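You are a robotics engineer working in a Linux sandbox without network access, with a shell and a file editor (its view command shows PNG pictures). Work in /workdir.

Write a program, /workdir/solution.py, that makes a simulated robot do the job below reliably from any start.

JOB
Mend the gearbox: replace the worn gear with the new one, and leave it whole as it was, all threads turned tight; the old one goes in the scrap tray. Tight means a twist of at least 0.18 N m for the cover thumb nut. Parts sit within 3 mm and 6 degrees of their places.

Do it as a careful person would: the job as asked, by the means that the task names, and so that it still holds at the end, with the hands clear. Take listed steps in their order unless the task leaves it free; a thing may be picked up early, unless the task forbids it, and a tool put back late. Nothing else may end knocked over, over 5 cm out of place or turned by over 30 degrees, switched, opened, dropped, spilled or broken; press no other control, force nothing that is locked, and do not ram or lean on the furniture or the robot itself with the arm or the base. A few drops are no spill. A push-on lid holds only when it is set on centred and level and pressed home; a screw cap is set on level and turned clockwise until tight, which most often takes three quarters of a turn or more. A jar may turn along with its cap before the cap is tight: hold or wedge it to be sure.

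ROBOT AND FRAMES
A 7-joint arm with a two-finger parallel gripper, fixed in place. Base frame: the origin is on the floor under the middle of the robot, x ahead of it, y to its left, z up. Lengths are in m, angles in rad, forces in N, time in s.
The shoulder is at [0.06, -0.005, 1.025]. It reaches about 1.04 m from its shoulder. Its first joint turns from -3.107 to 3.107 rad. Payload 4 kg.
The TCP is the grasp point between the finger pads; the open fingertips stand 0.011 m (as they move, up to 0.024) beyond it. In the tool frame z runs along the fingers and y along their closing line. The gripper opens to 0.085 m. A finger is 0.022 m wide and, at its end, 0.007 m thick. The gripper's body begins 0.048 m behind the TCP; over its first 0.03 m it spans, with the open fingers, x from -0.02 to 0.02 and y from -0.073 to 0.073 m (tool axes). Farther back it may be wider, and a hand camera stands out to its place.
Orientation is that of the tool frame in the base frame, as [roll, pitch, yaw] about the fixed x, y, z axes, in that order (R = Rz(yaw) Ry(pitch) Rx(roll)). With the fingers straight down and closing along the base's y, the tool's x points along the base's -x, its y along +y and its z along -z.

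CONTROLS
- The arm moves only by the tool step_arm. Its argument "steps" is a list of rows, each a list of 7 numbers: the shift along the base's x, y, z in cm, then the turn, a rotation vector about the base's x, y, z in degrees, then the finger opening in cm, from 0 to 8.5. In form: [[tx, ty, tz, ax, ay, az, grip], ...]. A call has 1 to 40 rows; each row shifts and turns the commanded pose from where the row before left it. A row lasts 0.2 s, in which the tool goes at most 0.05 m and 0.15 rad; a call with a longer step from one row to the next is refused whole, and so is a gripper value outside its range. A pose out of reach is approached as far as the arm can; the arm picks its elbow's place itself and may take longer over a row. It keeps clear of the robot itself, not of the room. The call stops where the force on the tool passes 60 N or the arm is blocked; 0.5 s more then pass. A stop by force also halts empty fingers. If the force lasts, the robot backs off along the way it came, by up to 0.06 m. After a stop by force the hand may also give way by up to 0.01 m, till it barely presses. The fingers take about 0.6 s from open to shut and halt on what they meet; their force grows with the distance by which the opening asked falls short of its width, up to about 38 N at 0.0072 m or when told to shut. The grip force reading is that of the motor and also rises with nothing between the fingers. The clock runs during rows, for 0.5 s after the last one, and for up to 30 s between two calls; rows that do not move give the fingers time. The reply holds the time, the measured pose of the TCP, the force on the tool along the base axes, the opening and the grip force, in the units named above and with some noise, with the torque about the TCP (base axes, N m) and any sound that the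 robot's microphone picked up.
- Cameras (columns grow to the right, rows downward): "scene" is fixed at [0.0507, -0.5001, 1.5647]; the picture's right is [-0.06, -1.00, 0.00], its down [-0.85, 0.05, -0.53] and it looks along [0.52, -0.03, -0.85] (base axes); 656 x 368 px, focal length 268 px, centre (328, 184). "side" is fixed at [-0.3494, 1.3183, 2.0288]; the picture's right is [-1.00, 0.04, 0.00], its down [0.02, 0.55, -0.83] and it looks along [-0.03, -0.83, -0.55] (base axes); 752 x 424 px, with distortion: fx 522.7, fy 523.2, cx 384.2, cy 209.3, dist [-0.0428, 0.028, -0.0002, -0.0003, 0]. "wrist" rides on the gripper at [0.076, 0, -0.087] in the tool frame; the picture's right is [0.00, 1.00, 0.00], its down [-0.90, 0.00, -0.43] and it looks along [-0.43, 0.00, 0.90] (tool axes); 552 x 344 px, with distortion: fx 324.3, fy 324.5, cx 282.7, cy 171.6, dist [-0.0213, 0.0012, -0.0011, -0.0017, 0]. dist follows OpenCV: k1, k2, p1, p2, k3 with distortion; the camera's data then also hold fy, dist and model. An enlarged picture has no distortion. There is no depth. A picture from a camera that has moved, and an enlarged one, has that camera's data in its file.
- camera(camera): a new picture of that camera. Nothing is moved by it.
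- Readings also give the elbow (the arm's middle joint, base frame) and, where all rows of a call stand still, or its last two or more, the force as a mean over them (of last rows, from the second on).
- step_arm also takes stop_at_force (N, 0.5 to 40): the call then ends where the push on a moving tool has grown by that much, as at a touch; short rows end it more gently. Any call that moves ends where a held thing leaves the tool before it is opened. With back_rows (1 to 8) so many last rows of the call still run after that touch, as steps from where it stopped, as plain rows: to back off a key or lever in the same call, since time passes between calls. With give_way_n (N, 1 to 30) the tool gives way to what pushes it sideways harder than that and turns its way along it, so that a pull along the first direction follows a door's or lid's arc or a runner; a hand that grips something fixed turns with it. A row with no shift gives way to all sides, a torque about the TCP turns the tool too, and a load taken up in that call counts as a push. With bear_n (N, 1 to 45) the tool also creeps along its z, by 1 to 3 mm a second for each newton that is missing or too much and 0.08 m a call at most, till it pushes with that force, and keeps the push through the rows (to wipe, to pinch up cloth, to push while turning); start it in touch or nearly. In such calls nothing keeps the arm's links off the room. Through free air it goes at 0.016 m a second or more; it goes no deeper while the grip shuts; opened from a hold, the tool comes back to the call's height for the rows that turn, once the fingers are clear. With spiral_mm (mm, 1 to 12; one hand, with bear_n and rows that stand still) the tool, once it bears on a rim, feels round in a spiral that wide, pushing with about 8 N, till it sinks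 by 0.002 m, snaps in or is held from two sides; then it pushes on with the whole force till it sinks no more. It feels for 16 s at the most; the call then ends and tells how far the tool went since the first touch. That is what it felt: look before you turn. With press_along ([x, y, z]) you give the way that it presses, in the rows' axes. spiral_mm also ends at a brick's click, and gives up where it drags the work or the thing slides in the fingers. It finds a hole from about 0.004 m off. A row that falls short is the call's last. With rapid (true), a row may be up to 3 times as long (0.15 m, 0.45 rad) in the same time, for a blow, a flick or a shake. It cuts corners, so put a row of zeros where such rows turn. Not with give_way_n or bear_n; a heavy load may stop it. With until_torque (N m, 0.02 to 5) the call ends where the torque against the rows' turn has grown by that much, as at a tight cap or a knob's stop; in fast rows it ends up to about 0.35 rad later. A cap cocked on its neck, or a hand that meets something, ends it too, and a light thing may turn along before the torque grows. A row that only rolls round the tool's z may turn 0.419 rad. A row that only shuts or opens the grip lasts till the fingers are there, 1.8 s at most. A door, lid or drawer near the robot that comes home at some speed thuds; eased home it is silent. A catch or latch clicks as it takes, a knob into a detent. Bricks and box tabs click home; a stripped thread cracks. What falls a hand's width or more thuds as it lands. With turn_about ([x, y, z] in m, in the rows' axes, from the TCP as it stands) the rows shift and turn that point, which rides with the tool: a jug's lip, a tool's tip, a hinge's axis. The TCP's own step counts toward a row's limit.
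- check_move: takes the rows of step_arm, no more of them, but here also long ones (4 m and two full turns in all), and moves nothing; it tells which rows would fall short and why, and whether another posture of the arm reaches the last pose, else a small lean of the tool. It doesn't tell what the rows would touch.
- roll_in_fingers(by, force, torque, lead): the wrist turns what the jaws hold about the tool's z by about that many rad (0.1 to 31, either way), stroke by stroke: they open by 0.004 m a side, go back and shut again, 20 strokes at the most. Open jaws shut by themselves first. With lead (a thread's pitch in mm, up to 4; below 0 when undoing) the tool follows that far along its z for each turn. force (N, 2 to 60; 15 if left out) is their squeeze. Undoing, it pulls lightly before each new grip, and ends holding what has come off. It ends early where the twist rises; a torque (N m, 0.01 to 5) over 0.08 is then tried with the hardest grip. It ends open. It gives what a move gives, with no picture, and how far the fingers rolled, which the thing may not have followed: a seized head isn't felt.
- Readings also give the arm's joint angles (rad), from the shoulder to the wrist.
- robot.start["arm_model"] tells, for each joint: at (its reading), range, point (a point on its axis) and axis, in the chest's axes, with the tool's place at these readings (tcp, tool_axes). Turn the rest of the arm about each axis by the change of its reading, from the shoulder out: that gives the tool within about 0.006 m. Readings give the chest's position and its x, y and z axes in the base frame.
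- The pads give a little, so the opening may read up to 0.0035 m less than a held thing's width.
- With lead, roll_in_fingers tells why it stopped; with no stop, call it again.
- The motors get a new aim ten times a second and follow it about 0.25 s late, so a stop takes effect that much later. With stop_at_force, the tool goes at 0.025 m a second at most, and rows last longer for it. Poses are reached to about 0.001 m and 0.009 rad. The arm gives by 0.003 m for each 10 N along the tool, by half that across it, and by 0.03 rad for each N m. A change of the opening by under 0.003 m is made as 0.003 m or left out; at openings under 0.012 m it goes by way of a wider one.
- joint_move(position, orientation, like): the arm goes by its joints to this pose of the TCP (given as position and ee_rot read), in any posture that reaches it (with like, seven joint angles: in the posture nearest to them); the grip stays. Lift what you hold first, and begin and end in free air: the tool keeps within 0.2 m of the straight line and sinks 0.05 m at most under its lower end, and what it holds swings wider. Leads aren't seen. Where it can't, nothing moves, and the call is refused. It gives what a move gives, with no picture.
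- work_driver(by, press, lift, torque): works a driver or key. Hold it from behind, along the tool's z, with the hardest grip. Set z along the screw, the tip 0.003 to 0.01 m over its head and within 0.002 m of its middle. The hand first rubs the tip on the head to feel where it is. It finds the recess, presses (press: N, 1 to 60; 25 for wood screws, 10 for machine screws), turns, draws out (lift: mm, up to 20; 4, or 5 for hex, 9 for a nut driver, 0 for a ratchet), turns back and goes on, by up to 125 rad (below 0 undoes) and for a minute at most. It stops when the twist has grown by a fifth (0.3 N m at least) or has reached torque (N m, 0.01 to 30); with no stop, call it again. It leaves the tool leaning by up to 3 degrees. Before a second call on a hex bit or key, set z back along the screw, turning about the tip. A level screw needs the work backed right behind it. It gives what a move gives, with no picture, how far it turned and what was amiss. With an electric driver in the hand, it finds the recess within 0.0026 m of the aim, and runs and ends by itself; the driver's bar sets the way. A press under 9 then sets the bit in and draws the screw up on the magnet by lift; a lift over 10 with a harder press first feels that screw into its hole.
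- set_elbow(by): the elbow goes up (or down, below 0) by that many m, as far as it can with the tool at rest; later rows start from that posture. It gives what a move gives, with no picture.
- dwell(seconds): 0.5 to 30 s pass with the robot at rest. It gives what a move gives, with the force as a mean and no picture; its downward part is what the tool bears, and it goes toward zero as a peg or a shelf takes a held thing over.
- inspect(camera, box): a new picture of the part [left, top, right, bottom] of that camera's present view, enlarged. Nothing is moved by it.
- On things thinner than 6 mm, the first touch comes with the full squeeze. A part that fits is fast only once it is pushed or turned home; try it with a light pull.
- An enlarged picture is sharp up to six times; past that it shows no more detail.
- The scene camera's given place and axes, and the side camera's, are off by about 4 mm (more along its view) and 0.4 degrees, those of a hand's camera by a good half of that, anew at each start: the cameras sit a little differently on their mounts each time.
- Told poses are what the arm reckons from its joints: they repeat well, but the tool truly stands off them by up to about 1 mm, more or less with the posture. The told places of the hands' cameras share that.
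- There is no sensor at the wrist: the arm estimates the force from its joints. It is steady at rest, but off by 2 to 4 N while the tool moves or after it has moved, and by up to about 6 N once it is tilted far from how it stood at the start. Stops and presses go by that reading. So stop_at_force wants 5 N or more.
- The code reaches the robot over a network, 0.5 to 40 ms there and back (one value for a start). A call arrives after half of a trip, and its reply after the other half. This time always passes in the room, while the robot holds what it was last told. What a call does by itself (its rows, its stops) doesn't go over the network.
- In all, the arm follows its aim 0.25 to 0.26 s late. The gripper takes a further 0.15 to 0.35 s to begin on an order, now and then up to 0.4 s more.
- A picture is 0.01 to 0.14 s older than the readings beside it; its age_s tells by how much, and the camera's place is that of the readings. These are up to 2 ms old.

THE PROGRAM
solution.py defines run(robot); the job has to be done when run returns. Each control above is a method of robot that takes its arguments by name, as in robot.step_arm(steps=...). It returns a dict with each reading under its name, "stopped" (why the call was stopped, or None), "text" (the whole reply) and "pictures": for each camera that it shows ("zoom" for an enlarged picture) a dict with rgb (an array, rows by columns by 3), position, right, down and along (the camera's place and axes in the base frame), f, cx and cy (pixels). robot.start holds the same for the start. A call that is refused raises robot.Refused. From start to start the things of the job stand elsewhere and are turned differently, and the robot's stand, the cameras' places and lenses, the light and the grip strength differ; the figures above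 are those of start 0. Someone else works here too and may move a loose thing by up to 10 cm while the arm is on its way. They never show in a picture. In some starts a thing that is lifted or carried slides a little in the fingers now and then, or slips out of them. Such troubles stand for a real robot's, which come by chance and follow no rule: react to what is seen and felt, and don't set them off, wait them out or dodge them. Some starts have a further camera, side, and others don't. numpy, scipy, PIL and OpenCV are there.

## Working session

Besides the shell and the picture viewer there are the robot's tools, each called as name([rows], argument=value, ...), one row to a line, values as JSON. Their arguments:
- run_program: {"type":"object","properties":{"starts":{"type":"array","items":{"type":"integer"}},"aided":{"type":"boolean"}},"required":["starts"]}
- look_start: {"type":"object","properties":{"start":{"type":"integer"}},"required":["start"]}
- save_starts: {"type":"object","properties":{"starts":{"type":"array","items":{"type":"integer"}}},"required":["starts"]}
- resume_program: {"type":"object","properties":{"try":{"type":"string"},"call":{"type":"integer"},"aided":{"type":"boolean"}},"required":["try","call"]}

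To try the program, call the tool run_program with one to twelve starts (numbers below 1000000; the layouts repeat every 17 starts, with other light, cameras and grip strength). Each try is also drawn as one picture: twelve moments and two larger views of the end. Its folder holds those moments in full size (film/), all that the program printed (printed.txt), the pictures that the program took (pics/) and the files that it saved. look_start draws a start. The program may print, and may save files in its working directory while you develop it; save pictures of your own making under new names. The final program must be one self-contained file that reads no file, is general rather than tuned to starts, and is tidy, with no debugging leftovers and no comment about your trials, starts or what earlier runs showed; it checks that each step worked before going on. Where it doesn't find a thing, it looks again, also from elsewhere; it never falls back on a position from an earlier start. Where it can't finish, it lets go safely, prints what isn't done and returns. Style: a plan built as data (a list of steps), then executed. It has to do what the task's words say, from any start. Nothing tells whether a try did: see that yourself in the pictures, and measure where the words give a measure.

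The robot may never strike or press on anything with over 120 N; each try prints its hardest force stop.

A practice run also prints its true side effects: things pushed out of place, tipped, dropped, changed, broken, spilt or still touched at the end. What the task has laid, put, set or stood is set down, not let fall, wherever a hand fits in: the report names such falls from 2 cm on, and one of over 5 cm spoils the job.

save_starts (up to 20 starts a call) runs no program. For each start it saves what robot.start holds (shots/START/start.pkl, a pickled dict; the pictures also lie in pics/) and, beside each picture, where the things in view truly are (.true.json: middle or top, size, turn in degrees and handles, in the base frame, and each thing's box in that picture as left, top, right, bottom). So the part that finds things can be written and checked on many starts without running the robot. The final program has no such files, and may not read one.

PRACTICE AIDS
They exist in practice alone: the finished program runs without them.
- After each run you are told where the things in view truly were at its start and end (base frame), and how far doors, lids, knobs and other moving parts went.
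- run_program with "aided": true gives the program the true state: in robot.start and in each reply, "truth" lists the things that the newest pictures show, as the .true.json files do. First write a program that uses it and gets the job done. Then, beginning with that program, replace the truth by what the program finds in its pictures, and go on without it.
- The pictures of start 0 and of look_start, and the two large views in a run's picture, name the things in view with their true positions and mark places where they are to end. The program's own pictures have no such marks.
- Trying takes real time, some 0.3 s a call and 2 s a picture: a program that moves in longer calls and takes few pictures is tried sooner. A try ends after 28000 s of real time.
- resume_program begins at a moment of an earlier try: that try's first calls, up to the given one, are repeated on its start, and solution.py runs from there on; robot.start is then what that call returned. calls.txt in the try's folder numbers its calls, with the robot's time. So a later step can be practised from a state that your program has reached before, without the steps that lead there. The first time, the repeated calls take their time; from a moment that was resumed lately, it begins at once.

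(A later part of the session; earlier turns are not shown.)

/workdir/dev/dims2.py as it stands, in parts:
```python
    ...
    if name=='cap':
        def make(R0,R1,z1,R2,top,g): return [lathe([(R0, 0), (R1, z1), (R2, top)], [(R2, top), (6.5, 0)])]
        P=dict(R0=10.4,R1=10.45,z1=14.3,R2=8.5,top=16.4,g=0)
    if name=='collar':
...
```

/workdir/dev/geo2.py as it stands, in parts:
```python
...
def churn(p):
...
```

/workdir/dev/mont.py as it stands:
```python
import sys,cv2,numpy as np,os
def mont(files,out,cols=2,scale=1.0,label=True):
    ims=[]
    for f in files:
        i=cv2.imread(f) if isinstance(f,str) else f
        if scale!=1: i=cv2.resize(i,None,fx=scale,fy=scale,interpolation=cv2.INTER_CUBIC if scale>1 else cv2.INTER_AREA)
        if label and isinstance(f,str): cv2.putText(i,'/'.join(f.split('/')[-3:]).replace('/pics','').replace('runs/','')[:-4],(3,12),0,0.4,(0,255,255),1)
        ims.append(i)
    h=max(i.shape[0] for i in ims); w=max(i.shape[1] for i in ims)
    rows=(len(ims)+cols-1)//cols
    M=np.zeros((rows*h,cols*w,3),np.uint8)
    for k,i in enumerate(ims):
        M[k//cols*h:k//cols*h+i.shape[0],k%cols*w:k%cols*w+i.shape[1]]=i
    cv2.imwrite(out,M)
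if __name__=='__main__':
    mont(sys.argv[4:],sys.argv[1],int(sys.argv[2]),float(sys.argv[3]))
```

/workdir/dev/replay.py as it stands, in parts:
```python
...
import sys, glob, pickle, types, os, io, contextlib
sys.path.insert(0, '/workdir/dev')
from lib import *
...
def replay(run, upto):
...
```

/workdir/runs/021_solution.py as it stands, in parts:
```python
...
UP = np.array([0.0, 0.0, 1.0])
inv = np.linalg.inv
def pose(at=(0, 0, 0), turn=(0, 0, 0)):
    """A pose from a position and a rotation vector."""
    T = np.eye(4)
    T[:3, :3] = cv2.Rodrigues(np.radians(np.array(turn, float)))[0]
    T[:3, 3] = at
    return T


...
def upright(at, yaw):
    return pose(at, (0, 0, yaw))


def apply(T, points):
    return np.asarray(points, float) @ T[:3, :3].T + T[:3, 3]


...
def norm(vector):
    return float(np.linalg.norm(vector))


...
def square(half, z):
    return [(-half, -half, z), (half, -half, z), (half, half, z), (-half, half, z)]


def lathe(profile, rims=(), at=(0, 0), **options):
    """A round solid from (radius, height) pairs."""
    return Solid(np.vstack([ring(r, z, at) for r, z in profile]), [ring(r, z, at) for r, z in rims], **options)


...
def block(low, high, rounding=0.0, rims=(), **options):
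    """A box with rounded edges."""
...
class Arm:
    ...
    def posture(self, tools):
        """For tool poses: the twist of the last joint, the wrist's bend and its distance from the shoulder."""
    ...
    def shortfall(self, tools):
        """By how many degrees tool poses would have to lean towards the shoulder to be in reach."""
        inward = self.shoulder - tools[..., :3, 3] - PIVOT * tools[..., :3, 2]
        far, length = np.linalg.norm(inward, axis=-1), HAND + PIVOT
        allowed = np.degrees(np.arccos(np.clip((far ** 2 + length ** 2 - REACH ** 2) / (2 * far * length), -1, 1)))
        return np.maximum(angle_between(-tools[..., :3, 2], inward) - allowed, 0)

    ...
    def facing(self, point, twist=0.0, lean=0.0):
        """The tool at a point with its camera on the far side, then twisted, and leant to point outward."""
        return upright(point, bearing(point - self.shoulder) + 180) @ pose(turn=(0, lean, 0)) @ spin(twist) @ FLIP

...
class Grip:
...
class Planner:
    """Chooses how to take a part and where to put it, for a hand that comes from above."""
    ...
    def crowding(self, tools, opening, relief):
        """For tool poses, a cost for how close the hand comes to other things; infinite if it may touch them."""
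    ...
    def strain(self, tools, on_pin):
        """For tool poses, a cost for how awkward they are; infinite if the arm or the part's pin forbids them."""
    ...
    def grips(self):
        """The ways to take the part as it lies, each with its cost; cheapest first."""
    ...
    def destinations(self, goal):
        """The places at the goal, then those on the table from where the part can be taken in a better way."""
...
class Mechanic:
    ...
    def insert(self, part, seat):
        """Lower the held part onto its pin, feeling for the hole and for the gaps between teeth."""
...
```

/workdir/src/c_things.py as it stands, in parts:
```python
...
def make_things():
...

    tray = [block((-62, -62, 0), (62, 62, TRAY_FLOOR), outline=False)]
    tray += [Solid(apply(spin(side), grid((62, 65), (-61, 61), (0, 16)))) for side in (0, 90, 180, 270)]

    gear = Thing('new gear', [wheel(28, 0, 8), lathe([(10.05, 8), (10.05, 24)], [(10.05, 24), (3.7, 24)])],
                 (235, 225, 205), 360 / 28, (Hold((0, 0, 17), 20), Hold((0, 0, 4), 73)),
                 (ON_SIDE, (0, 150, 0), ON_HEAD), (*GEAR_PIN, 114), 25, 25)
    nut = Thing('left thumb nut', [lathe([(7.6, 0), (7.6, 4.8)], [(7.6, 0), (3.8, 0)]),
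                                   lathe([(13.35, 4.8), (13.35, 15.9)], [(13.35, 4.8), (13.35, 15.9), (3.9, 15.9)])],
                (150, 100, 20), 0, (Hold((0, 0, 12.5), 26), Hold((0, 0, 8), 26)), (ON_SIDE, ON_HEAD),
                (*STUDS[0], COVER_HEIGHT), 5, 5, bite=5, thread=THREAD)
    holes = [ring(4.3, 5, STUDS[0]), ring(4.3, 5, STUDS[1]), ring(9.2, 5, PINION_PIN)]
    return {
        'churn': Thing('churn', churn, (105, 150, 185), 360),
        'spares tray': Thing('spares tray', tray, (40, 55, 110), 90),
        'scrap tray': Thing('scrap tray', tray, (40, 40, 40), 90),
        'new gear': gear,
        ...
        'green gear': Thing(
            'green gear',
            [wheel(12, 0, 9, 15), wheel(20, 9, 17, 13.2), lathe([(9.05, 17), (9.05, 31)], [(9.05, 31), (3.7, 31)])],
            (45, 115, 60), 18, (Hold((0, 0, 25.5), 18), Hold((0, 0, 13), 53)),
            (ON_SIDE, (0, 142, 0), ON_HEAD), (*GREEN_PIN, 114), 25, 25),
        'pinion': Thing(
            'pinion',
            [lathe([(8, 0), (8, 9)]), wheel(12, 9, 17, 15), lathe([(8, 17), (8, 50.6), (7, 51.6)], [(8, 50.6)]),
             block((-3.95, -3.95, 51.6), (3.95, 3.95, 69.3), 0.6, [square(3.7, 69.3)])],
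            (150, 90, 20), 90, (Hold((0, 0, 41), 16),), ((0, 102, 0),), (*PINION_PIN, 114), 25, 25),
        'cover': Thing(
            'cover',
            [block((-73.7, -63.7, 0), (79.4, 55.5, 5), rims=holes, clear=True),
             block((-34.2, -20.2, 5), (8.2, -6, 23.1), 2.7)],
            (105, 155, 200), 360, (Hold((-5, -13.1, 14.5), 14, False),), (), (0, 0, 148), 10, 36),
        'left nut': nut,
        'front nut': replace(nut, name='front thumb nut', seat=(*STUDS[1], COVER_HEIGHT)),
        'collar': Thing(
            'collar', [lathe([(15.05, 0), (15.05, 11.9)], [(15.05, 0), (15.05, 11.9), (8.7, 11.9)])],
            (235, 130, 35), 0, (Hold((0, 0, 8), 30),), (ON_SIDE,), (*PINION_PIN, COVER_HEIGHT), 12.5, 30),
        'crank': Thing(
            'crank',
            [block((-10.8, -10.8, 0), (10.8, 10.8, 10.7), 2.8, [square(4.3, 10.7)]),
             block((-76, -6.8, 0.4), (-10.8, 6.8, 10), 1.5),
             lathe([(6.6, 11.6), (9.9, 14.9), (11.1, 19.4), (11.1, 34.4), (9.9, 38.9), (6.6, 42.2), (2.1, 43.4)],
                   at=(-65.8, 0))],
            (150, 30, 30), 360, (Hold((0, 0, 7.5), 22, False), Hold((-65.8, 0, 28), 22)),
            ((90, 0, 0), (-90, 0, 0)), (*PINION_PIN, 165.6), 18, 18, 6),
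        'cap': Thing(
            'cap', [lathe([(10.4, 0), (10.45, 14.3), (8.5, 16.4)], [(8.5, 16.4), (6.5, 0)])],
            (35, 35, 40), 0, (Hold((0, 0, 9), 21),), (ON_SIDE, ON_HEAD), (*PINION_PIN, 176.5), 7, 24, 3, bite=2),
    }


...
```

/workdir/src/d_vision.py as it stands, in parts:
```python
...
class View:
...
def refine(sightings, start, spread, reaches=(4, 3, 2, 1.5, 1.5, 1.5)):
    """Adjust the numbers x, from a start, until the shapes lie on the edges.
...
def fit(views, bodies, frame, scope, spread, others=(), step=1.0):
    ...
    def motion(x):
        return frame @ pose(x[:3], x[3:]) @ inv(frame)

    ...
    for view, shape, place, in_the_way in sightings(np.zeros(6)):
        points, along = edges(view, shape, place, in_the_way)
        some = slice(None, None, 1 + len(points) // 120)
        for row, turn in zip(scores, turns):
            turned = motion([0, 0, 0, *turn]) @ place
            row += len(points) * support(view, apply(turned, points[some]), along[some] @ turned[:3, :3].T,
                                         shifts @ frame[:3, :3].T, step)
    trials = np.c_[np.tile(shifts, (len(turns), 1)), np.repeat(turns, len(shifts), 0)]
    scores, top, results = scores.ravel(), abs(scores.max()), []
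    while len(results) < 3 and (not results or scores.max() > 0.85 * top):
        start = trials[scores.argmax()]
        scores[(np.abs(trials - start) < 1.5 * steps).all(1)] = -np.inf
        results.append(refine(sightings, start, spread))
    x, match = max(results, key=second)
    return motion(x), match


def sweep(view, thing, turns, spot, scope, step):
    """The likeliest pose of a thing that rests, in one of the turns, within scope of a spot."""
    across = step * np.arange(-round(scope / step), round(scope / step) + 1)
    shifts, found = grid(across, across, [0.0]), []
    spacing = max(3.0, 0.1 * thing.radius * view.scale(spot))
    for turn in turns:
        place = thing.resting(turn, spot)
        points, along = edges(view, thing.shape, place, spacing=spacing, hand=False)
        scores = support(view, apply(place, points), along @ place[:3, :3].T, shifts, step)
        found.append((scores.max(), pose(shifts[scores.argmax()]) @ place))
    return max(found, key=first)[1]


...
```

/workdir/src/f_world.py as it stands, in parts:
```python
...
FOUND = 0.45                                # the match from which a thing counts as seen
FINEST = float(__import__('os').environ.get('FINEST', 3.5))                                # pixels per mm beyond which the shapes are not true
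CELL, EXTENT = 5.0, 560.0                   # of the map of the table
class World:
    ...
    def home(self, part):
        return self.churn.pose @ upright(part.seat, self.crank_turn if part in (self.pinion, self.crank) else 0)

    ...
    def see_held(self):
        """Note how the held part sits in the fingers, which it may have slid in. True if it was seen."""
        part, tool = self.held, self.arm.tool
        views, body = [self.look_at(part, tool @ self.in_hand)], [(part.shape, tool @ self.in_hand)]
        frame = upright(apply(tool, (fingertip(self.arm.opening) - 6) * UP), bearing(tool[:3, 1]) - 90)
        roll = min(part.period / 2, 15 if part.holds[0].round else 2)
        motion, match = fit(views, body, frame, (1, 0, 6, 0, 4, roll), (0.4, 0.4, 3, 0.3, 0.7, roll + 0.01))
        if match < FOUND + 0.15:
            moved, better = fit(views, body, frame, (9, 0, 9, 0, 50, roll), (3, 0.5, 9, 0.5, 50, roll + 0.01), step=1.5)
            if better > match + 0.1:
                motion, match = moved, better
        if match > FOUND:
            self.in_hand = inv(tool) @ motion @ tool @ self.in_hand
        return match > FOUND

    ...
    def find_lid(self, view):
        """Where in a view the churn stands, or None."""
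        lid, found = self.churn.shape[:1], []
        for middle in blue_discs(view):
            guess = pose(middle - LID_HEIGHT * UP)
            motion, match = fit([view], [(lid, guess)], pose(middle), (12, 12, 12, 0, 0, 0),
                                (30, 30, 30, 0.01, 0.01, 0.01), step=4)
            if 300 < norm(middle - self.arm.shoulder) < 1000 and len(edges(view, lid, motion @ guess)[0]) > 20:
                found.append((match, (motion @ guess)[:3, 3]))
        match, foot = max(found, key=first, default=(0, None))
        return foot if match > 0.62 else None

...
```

```bash
cd /workdir; export OMP_NUM_THREADS=1 OPENBLAS_NUM_THREADS=1; python - <<'E'
p='src/d_vision.py'; s=open(p).read()
old=s[s.index("    scores, top, results = scores.ravel()"):s.index("def sweep(")]
new='''    scores, top, starts = scores.ravel(), abs(scores.max()), []
    while len(starts) < 3 and (not starts or scores.max() > 0.85 * top):
        starts.append(trials[scores.argmax()])
        scores[(np.abs(trials - starts[-1]) < 1.5 * steps).all(1)] = -np.inf
    if all(abs(start / steps).max() > 0.5 for start in starts):
        starts.append(np.zeros(6))
    x, match = max((refine(sightings, start, spread) for start in starts),
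                   key=lambda result: result[1] - 0.01 * min(norm(result[0] / spread) ** 2, 6))
    return motion(x), match


'''
s=s.replace(old,new); open(p,'w').write(s)
p='src/c_things.py'; s=open(p).read()
s=s.replace("lathe([(13.35, 4.8), (13.35, 15.9)], [(13.35, 4.8), (13.35, 15.9), (3.9, 15.9)])","lathe([(13.6, 4.8), (13.6, 15.9)], [(13.6, 4.8), (13.6, 15.9), (4.2, 15.9)])")
s=s.replace("[lathe([(15.05, 0), (15.05, 11.9)], [(15.05, 0), (15.05, 11.9), (8.7, 11.9)])]","[lathe([(15.05, 0), (15.05, 12.1)], [(15.05, 0), (15.05, 12.1), (8.2, 12.1)])]")
s=s.replace("block((-3.95, -3.95, 51.6), (3.95, 3.95, 69.3), 0.6, [square(3.7, 69.3)])","block((-3.9, -3.9, 51.6), (3.9, 3.9, 69), 0.6, [square(3.7, 69)])")
s=s.replace("block((-10.8, -10.8, 0), (10.8, 10.8, 10.7), 2.8, [square(4.3, 10.7)])","block((-10.6, -10.6, 0), (10.6, 10.6, 10.8), 2.7, [square(4.3, 10.8)])").replace("block((-76, -6.8, 0.4), (-10.8, 6.8, 10), 1.5)","block((-76, -6.8, 0.4), (-10.6, 6.8, 10), 1.5)")
open(p,'w').write(s)
p='dev/dims2.py'; s=open(p).read()
s=s.replace("[(R2, top), (6.5, 0)])]","[(R2, top), (R1, z1), (R1, g), (6.5, 0)])]").replace("top=16.4,g=0)","top=16.5,g=float(os.environ.get('GR',8)))")
open(p,'w').write(s)
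E
(FINEST=3.3 GR=7.5 python dev/dims2.py cap > /tmp/o1 &  FINEST=3.3 GR=9.5 python dev/dims2.py cap > /tmp/o2; wait; cat /tmp/o1 /tmp/o2);  FINEST=3.3 N=30 python dev/t_see2.py '021_start*' 'held'
```

```text
cap 31 20 [0.021, 0.021, 0.016]
0.811
0.83 {'R0': 10.4, 'R1': 10.45, 'z1': 14.3, 'R2': 8.5, 'top': 16.5, 'g': 8.1}
0.832 {'R0': 10.4, 'R1': 10.45, 'z1': 14.3, 'R2': 8.5, 'top': 16.65, 'g': 8.1}
0.832 {'R0': 10.32, 'R1': 10.45, 'z1': 14.3, 'R2': 8.5, 'top': 16.65, 'g': 8.1}
cap 31 20 [0.021, 0.021, 0.016]
0.787
0.81 {'R0': 10.4, 'R1': 10.45, 'z1': 14.3, 'R2': 8.5, 'top': 16.5, 'g': 10.1}
0.813 {'R0': 10.4, 'R1': 10.45, 'z1': 14.15, 'R2': 8.5, 'top': 16.5, 'g': 10.1}
0.812 {'R0': 10.4, 'R1': 10.45, 'z1': 14.15, 'R2': 8.5, 'top': 16.5, 'g': 10.1}
cap    see_held    n  29 match min 0.62 med 0.73 err med [-0.51  0.15 -0.56] sd [0.83 0.65 1.42] tilt sd 1.8 t 0.1
collar see_held    n  16 match min 0.68 med 0.80 err med [-0.07  0.11 -0.54] sd [0.57 0.65 0.67] tilt sd 0.6 t 0.2
cover  see_held    n  10 match min 0.69 med 0.79 err med [-0.27  0.02  0.06] sd [0.59 0.54 0.92] tilt sd 0.6 t 0.4
crank  see_held    n  14 match min 0.74 med 0.86 err med [-0.28 -0.2  -0.65] sd [0.87 0.53 1.49] tilt sd 0.7 t 0.3
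gear   see_held    n  30 match min 0.76 med 0.80 err med [ 0.37  0.18 -0.31] sd [0.61 0.53 0.73] tilt sd 0.5 t 0.3
nut    see_held    n  29 match min 0.65 med 0.79 err med [ 0.02  0.01 -0.35] sd [0.89 0.51 1.18] tilt sd 0.4 t 0.1
pinion see_held    n  10 match min 0.70 med 0.78 err med [-0.18  0.23 -1.07] sd [0.4  0.46 1.22] tilt sd 0.4 t 0.3
   021_start0  50 crank see_held True [0.82] err [-1.46 -0.41 -2.7 ] dyaw 0.0 tilt 0.3/1
   021_start0 191 pinion see_held True [0.8] err [-0.91  0.36  1.5 ] dyaw -0.6 tilt 0.6/1
   021_start1  49 crank see_held True [0.85] err [-0.1  -0.72  0.2 ] dyaw 0.3 tilt 0.5/3
   021_start10  40 crank see_held True [0.88] err [ 0.87 -0.99  1.82] dyaw 0.1 tilt 0.8/3
   021_start2  27 cap see_held True [0.72] err [0.24 2.29 2.36] dyaw 0.2 tilt 0.2/1
   021_start2  39 crank see_held True [0.88] err [1.82 0.67 2.46] dyaw -0.0 tilt 0.4/2
   021_start2  51 collar see_held True [0.83] err [0.33 0.46 1.73] dyaw -0.1 tilt 0.3/0
   021_start2 118 pinion see_held True [0.77] err [-0.17  0.4   1.52] dyaw 1.1 tilt 0.4/1
   021_start3  27 cap see_held True [0.72] err [1.19 0.15 2.12] dyaw -0.1 tilt 0.2/1
   021_start3  36 cap see_held True [0.71] err [1.04 0.29 2.11] dyaw -0.1 tilt 0.3/1
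   021_start3  39 cap see_held True [0.72] err [1.12 0.41 1.45] dyaw 0.0 tilt 0.3/1
   021_start6  32 cap see_held True [0.72] err [ 0.18 -0.42 -0.08] dyaw 0.1 tilt 0.2/10
   021_start6 110 left nut see_held True [0.65] err [-1.37 -0.18  3.04] dyaw 0.4 tilt 0.5/1
   021_start9  87 front nut see_held True [0.73] err [-1.49  0.23  2.6 ] dyaw 0.3 tilt 0.4/0
14 outliers
```

```bash
cd /workdir; export OMP_NUM_THREADS=1 OPENBLAS_NUM_THREADS=1; python - <<'E'
p='src/c_things.py'; s=open(p).read()
s=s.replace("""            'cap', [lathe([(10.4, 0), (10.45, 14.3), (8.5, 16.4)], [(8.5, 16.4), (6.5, 0)])],""","""            'cap', [lathe([(10.4, 0), (10.45, 14.3), (8.5, 16.6)], [(8.5, 16.6), (10.45, 14.3), (10.45, 8), (6.5, 0)])],""")
open(p,'w').write(s)
p='src/f_world.py'; s=open(p).read()
s=s.replace("FINEST = float(__import__('os').environ.get('FINEST', 3.5))                                #","FINEST = 3.3                                #")
s=s.replace("(0.4, 0.4, 3, 0.3, 0.7, roll + 0.01)","(0.5, 0.5, 3, 0.3, 0.7, roll + 0.01)")
open(p,'w').write(s)
E
(N=12 python dev/t_see2.py '021_start*' 'see.|pinion.' > /tmp/o1 &  N=8 python dev/t_see2.py '021_start*' 'cap' held > /tmp/o2; wait; cat /tmp/o1 /tmp/o2); for s in 5 10 7; do grep -v "   step" runs/021_start$s/trace.txt | grep -B7 -m1 "no way\|no place" | cut -c1-170; done; grep -v "   step" runs/021_start5/trace.txt | tail -5 | cut -c1-170;  grep -v "   step" runs/021_start10/trace.txt | tail -40 | head -16 | cut -c1-170
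```

```text
cap    see         n  27 match min 0.80 med 0.87 err med [0.01 0.42 0.32] sd [0.58 0.72 0.59] tilt sd 0.7 t 0.1
collar see         n  19 match min 0.79 med 0.88 err med [0.05 0.19 0.41] sd [0.5  0.48 0.56] tilt sd 0.1 t 0.1
cover  see         n  22 match min 0.69 med 0.82 err med [-0.12  0.07  0.51] sd [0.34 0.57 0.76] tilt sd 0.1 t 0.3
crank  see         n  23 match min 0.74 med 0.83 err med [ 0.1  -0.06  0.14] sd [0.53 0.49 0.7 ] tilt sd 0.6 t 0.3
gear   see         n  35 match min 0.68 med 0.83 err med [0.01 0.32 0.32] sd [0.55 0.44 0.53] tilt sd 0.0 t 0.2
nut    see         n  48 match min 0.74 med 0.81 err med [-0.15 -0.01  0.38] sd [0.58 0.6  0.63] tilt sd 0.0 t 0.1
pinion see         n  20 match min 0.78 med 0.86 err med [ 0.14 -0.03 -0.21] sd [0.4  0.55 0.5 ] tilt sd 0.1 t 0.2
pinion see_pinion  n   6 match min 0.70 med 0.73 err med [-0.16  0.05 -0.24] sd [0.53 0.61 0.5 ] tilt sd 0.2 t 0.3
tray   see         n   5 match min 0.51 med 0.63 err med [0.55 1.12 1.08] sd [1.72 1.08 0.88] tilt sd 1.8 t 0.3
   021_start6 158 scrap tray see True [0.51] err [0.55 2.48 2.29] dyaw -1.4 tilt 4.7/0
   021_start7 140 scrap tray see True [0.63] err [-1.56  1.12  0.05] dyaw 0.6 tilt 0.2/0
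   021_start7 143 scrap tray see True [0.64] err [3.31 2.48 0.17] dyaw 0.7 tilt 0.2/0
3 outliers
cap    see_held    n  29 match min 0.62 med 0.80 err med [-0.27  0.09 -0.47] sd [0.63 0.58 1.11] tilt sd 1.8 t 0.1
   021_start2  27 cap see_held True [0.67] err [0.32 2.06 2.1 ] dyaw 0.2 tilt 0.3/1
   021_start3  27 cap see_held True [0.8] err [0.85 0.09 1.63] dyaw -0.1 tilt 0.4/1
   021_start3  36 cap see_held True [0.77] err [0.69 0.2  1.65] dyaw -0.1 tilt 0.5/1
   021_start6  32 cap see_held True [0.62] err [ 0.15 -0.37 -0.17] dyaw 0.1 tilt 0.2/10
4 outliers
  71  186.0   place_for table table [-159.2  -31.1   -0. ] yaw -120.0 tilt 0.0 (0.2s)
  73  193.2   see_held True [0.29, 0.51, 0.56] front thumb nut in hand [-0.3 -0.2 34. ] lean [-1.6 -1.3  0. ] | est-true [-1.7 -0.7 -0.3] dyaw -0.0 true tilt 0 (0.4s)
  75  196.8   lower 5 height 0.4 (0.0s)
  75  196.8 release front thumb nut
  77  198.5   see front thumb nut True [0.53] [-160.   -31.7    0.4] yaw -120.0 tilt 0.0 | est-true [-1.5 -0.8 -0.5] dyaw 0.3 true tilt 0 (0.2s)
  77  198.5 bring left nut table
  77  198.5 grasp left thumb nut table
  77  198.5 grasp TROUBLE there is no way to take it
 292  724.9 lift 10
 293  725.9   place_for seat seat [-62.2 -11.9 153. ] yaw 45.0 tilt 0.0 (0.0s)
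 294  727.4 back_off left thumb nut
 295  729.5 grasp left thumb nut seat
 295  729.5 find left thumb nut
 298  733.0   identify left thumb nut True [0.32, 0.41, 0.37, 0.27, 0.71, 0.68, 0.45, 0.57] like 0.89 [-234.    79.6    1. ] yaw 134.8 tilt 0.0 | est-true [ 0.4 -1.   0.5
 298  733.0   search left thumb nut True [] (1.4s)
 298  733.0 grasp TROUBLE there is no way to take it
 109  240.7   identify left thumb nut True [0.9, 0.82, 0.64, 0.64, 0.35, 0.52, 0.55, 0.65] like 0.97 [-61.6 -11.1 157.4] yaw 134.9 tilt 0.0 | est-true [-0.9 -1.   3.5] dy
 109  240.7   search left thumb nut True [] (1.3s)
 109  240.7 grasp TROUBLE there is no way to take it
 109  240.7 back_off left thumb nut
 110  244.4 bring TROUBLE the left thumb nut did not get there in 9 tries
  21   32.6   search scrap tray True [] (1.1s)
  21   32.6 bring cap table
  21   32.6 grasp cap table
  21   32.6   grip_for table [ 0.   0.  26.9] lean [ 0. -0.  0.] width 21 (0.1s)
  23   38.2   fit_churn True [0.83] [ 458.8 -334.5  748.4] yaw -135.03 | est-true [ 0.5 -1.2  0.5] dyaw -0.0 true tilt 0 (0.2s)
  24   38.2   see cap True [0.84] [ 28.6  35.2 176.7] yaw 0.0 tilt 0.9 | est-true [ 0.  -0.6  0.2] dyaw -0.0 true tilt 2 (0.2s)
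  26   42.5 lift 28 40
  27   44.3   place_for table table [180.3  10.7  -0. ] yaw -0.0 tilt 0.0 (0.1s)
  29   48.4   see_held True [0.89, 0.89] cap in hand [-0.1  0.6 27.4] lean [ 0.2 -0.1  0. ] | est-true [ 0.4 -0.5  0.2] dyaw 0.1 true tilt 0 (0.2s)
  31   52.0   lower 5 height 0.0 (0.0s)
  31   52.0 release cap
  33   53.7   see cap True [0.88] [180.2  11.7   0.1] yaw -0.0 tilt 0.2 | est-true [ 1.1 -0.9  0.7] dyaw -0.0 true tilt 0 (0.2s)
  33   53.7 bring crank table
  33   53.7 grasp crank table
  33   53.7   grip_for table [ 0.   0.  25.3] lean [ 0. -0.  0.] width 22 (0.3s)
  35   58.5   fit_churn True [0.81] [ 458.9 -335.1  748.4] yaw -135.15 | est-true [ 0.8 -0.7  0.5] dyaw -0.1 true tilt 0 (0.2s)
```

```bash
cd /workdir; export OMP_NUM_THREADS=1 OPENBLAS_NUM_THREADS=1; grep -v "   step" runs/021_start10/trace.txt | tail -24 | head -9 | cut -c1-170; cat > /tmp/p1.py <<'E'
import sys; sys.path.insert(0,'/workdir/dev')
from replay import *
run,n,name=sys.argv[1],int(sys.argv[2]),sys.argv[3]
G,m,rb=replay(run,n); globals().update({k:v for k,v in G.items() if k not in('run','replay')})
w=m.world; part=w.things[name]
if part.pose is None: part.pose=w.home(part) if len(sys.argv)<5 else w.churn.pose@upright(eval(sys.argv[4]),0)
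p=Planner(w,part)
print('churn',w.churn.pose[:3,3],'shoulder',m.arm.shoulder,'held',w.held and w.held.name)
if not w.held:
    g=p.grips(); print(len(g),'grips')
    t=np.array([m.arm.facing(apply(part.pose,30*UP),tw) for tw in (-120,-60,0,60,120)])
    print('short',m.arm.shortfall(t),'posture',m.arm.posture(t),'crowd',p.crowding(t,40,p.relief))
else:
    grip=Grip(inv(w.in_hand),m.arm.opening)
    for pl in p.destinations('table'): print(pl.kind,len(pl.poses),np.isfinite(p.strain(pl.poses@grip.tool,False)).sum() if len(pl.poses) else 0)
im=np.dstack([cv2.resize(w.bare*120,p.room.shape,interpolation=cv2.INTER_NEAREST),np.clip(p.room*4,0,255),np.clip(p.relief[2]*3,0,255)]).astype(np.uint8)[::-1,::-1]
cv2.imwrite(f'/tmp/m_{run}.png',im)
E
python /tmp/p1.py 021_start5 77 'left nut' & python /tmp/p1.py 021_start10 41 crank; wait; python /tmp/p1.py 021_start7 298 'left nut' '(-234,79.6,1)'; python dev/mont.py /tmp/a.png 3 1 /tmp/m_021_start5.png /tmp/m_021_start10.png /tmp/m_021_start7.png
```

```text
  36   58.5   see crank True [0.8, 0.84] [ 28.7  34.3 165.6] yaw -11.3 tilt 7.1 | est-true [ 0.6 -1.5 -0.5] dyaw -0.4 true tilt 8 (0.2s)
  38   62.8 lift 22 12
  39   65.0   place_for table table [198.5 -79.7  -0. ] yaw -30.0 tilt 0.0 (0.2s)
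  41   70.3   see_held True [0.55, 0.68] crank in hand [ 1.4  0.3 25.2] lean [ 0.   8.3 -0. ] | est-true [-0.6 -0.6 -3.6] dyaw 0.0 true tilt 3 (0.2s)
  41   70.3 back_off crank
  41   70.3 lift 26
  42   72.5 back_off crank
  42   72.5 lift 26
  43   74.5 back_off crank
churn [ 458.9 -335.1  748.4] shoulder [  60.     0.2 1024.8] held crank
table 720 587
on its side 120 0
churn [ 530.3 -474.3  747.2] shoulder [  59.8    0.  1024.8] held None
78 grips
short [0. 0. 0. 0. 0.] posture (array([-120.,  -60.,    0.,   60.,  120.]), array([85.3, 85.3, 85.3, 85.3, 85.3]), array([692.7, 692.7, 692.7, 692.7, 692.7])) crowd [ 8.  8. inf  8.  8.]
churn [ 529.5 -406.3  747.6] shoulder [  60.1    0.  1025.1] held None
160 grips
short [5.7 5.7 5.7 5.7 5.7] posture (array([-120.,  -60.,   -0.,   60.,  120.]), array([94.8, 94.8, 94.8, 94.8, 94.8]), array([754.5, 754.5, 754.5, 754.5, 754.5])) crowd [16. inf inf inf 16.]
```

View /tmp/a.png

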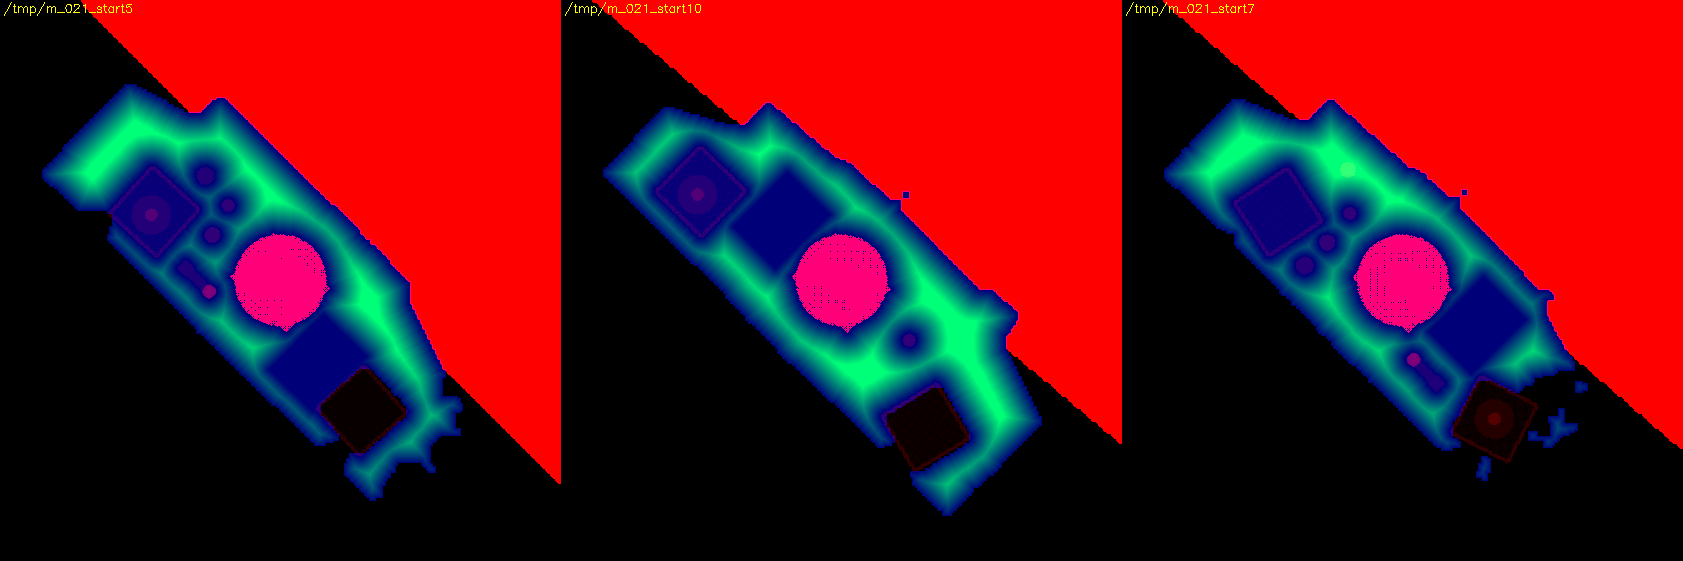

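```bash
cd /workdir; ls shots/5/pics shots/7/pics | head -20; python dev/mont.py /tmp/a.png 2 1.0 shots/5/pics/000_scene.png shots/7/pics/000_scene.png start0/pics/000_side.png $(ls runs/021_start5/pics/*zoom.png | sed -n 7p) $(ls runs/021_start5/pics/*zoom.png | sed -n 8p) $(ls runs/021_start5/pics/*zoom.png | sed -n 12p); grep -B3 -A12 "left the tool" runs/021_start0/trace.txt | cut -c1-210
```

```text
shots/5/pics:
000_scene.json
000_scene.png
000_scene.true.json
000_side.json
000_side.png
000_side.true.json
000_wrist.json
000_wrist.png
000_wrist.true.json

shots/7/pics:
000_scene.json
000_scene.png
000_scene.true.json
000_side.json
000_side.png
000_side.true.json
000_wrist.json
000_wrist.png
  37   61.5    step 12 {'stop_at_force': 8} [ 25.8  34.1 190.5] err [ 0.2 -0.  -0.4] F [1.7, -0.3, 3.9] T -0.11 o 35.5 q7 -78 
  38   62.6    step 1  [ 25.9  34.1 190.9] err [ 0.1 -0.1  0. ] F [1.3, -0.5, 3.7] T -0.12 o 22.1 q7 -78 
  38   62.6 lift 22 12
  39   64.0    step 5 {'stop_at_force': 12} [ 26.2  34.1 212.6] err [-0.1 -0.2 -0.3] F [2.7, 0.3, 2.1] T -0.27 o 0.0 q7 -78 stopped in row 5: the held thing left the tool; the commanded pose is now the measured
  39   64.0 lift TROUBLE stopped in row 5: the held thing left the tool; the commanded pose is now the measured one
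  39   64.0 back_off crank
  40   66.1    step 6  [ 26.   34.1 256.9] err [ 0.1  0.1 -0.7] F [1.5, -2.2, 2.8] T -0.26 o 8.0 q7 -80 
  40   66.1 grasp crank table
  40   66.1 find crank
  41   69.5    step 14  [ -6.8  35.3 300.4] err [0.4 0.3 0.4] F [0.1, -0.8, 1.7] T -0.24 o 8.0 q7 6 
  42   69.5   fit_churn True [0.86] [ 460.5 -476.   748.4] yaw -134.91 | est-true [-1.1 -0.3  0.5] dyaw 0.1 true tilt 0 (0.1s)
  43   69.5   identify crank True [0.44, 0.41, 0.71, 0.74, 0.44, 0.52, 0.81, 0.8] like 0.83 [ 28.2  34.5 166. ] yaw -11.8 tilt 6.2 | est-true [-1.8 -0.4  0.6] dyaw -0.7 true tilt 8 (0.8s)
  43   69.5   search crank True [] (2.4s)
  43   69.5   grip_for table [ 0.   0.  25.3] lean [ 0. -0.  0.] width 22 (0.2s)
  44   76.6    step 17  [ 25.6  33.9 242.7] err [-0.4  0.1 -0.2] F [0.6, -0.9, 3.1] T -0.09 o 35.8 q7 -88 
  45   76.6   fit_churn True [0.84] [ 460.6 -475.7  748.4] yaw -135.05 | est-true [-1.4 -0.5  0.5] dyaw -0.1 true tilt 0 (0.2s)
  46   76.6   see crank True [0.88, 0.88] [ 28.4  34.4 165.7] yaw -11.3 tilt 6.7 | est-true [-2.  -0.4 -0.2] dyaw -0.3 true tilt 8 (0.2s)
```

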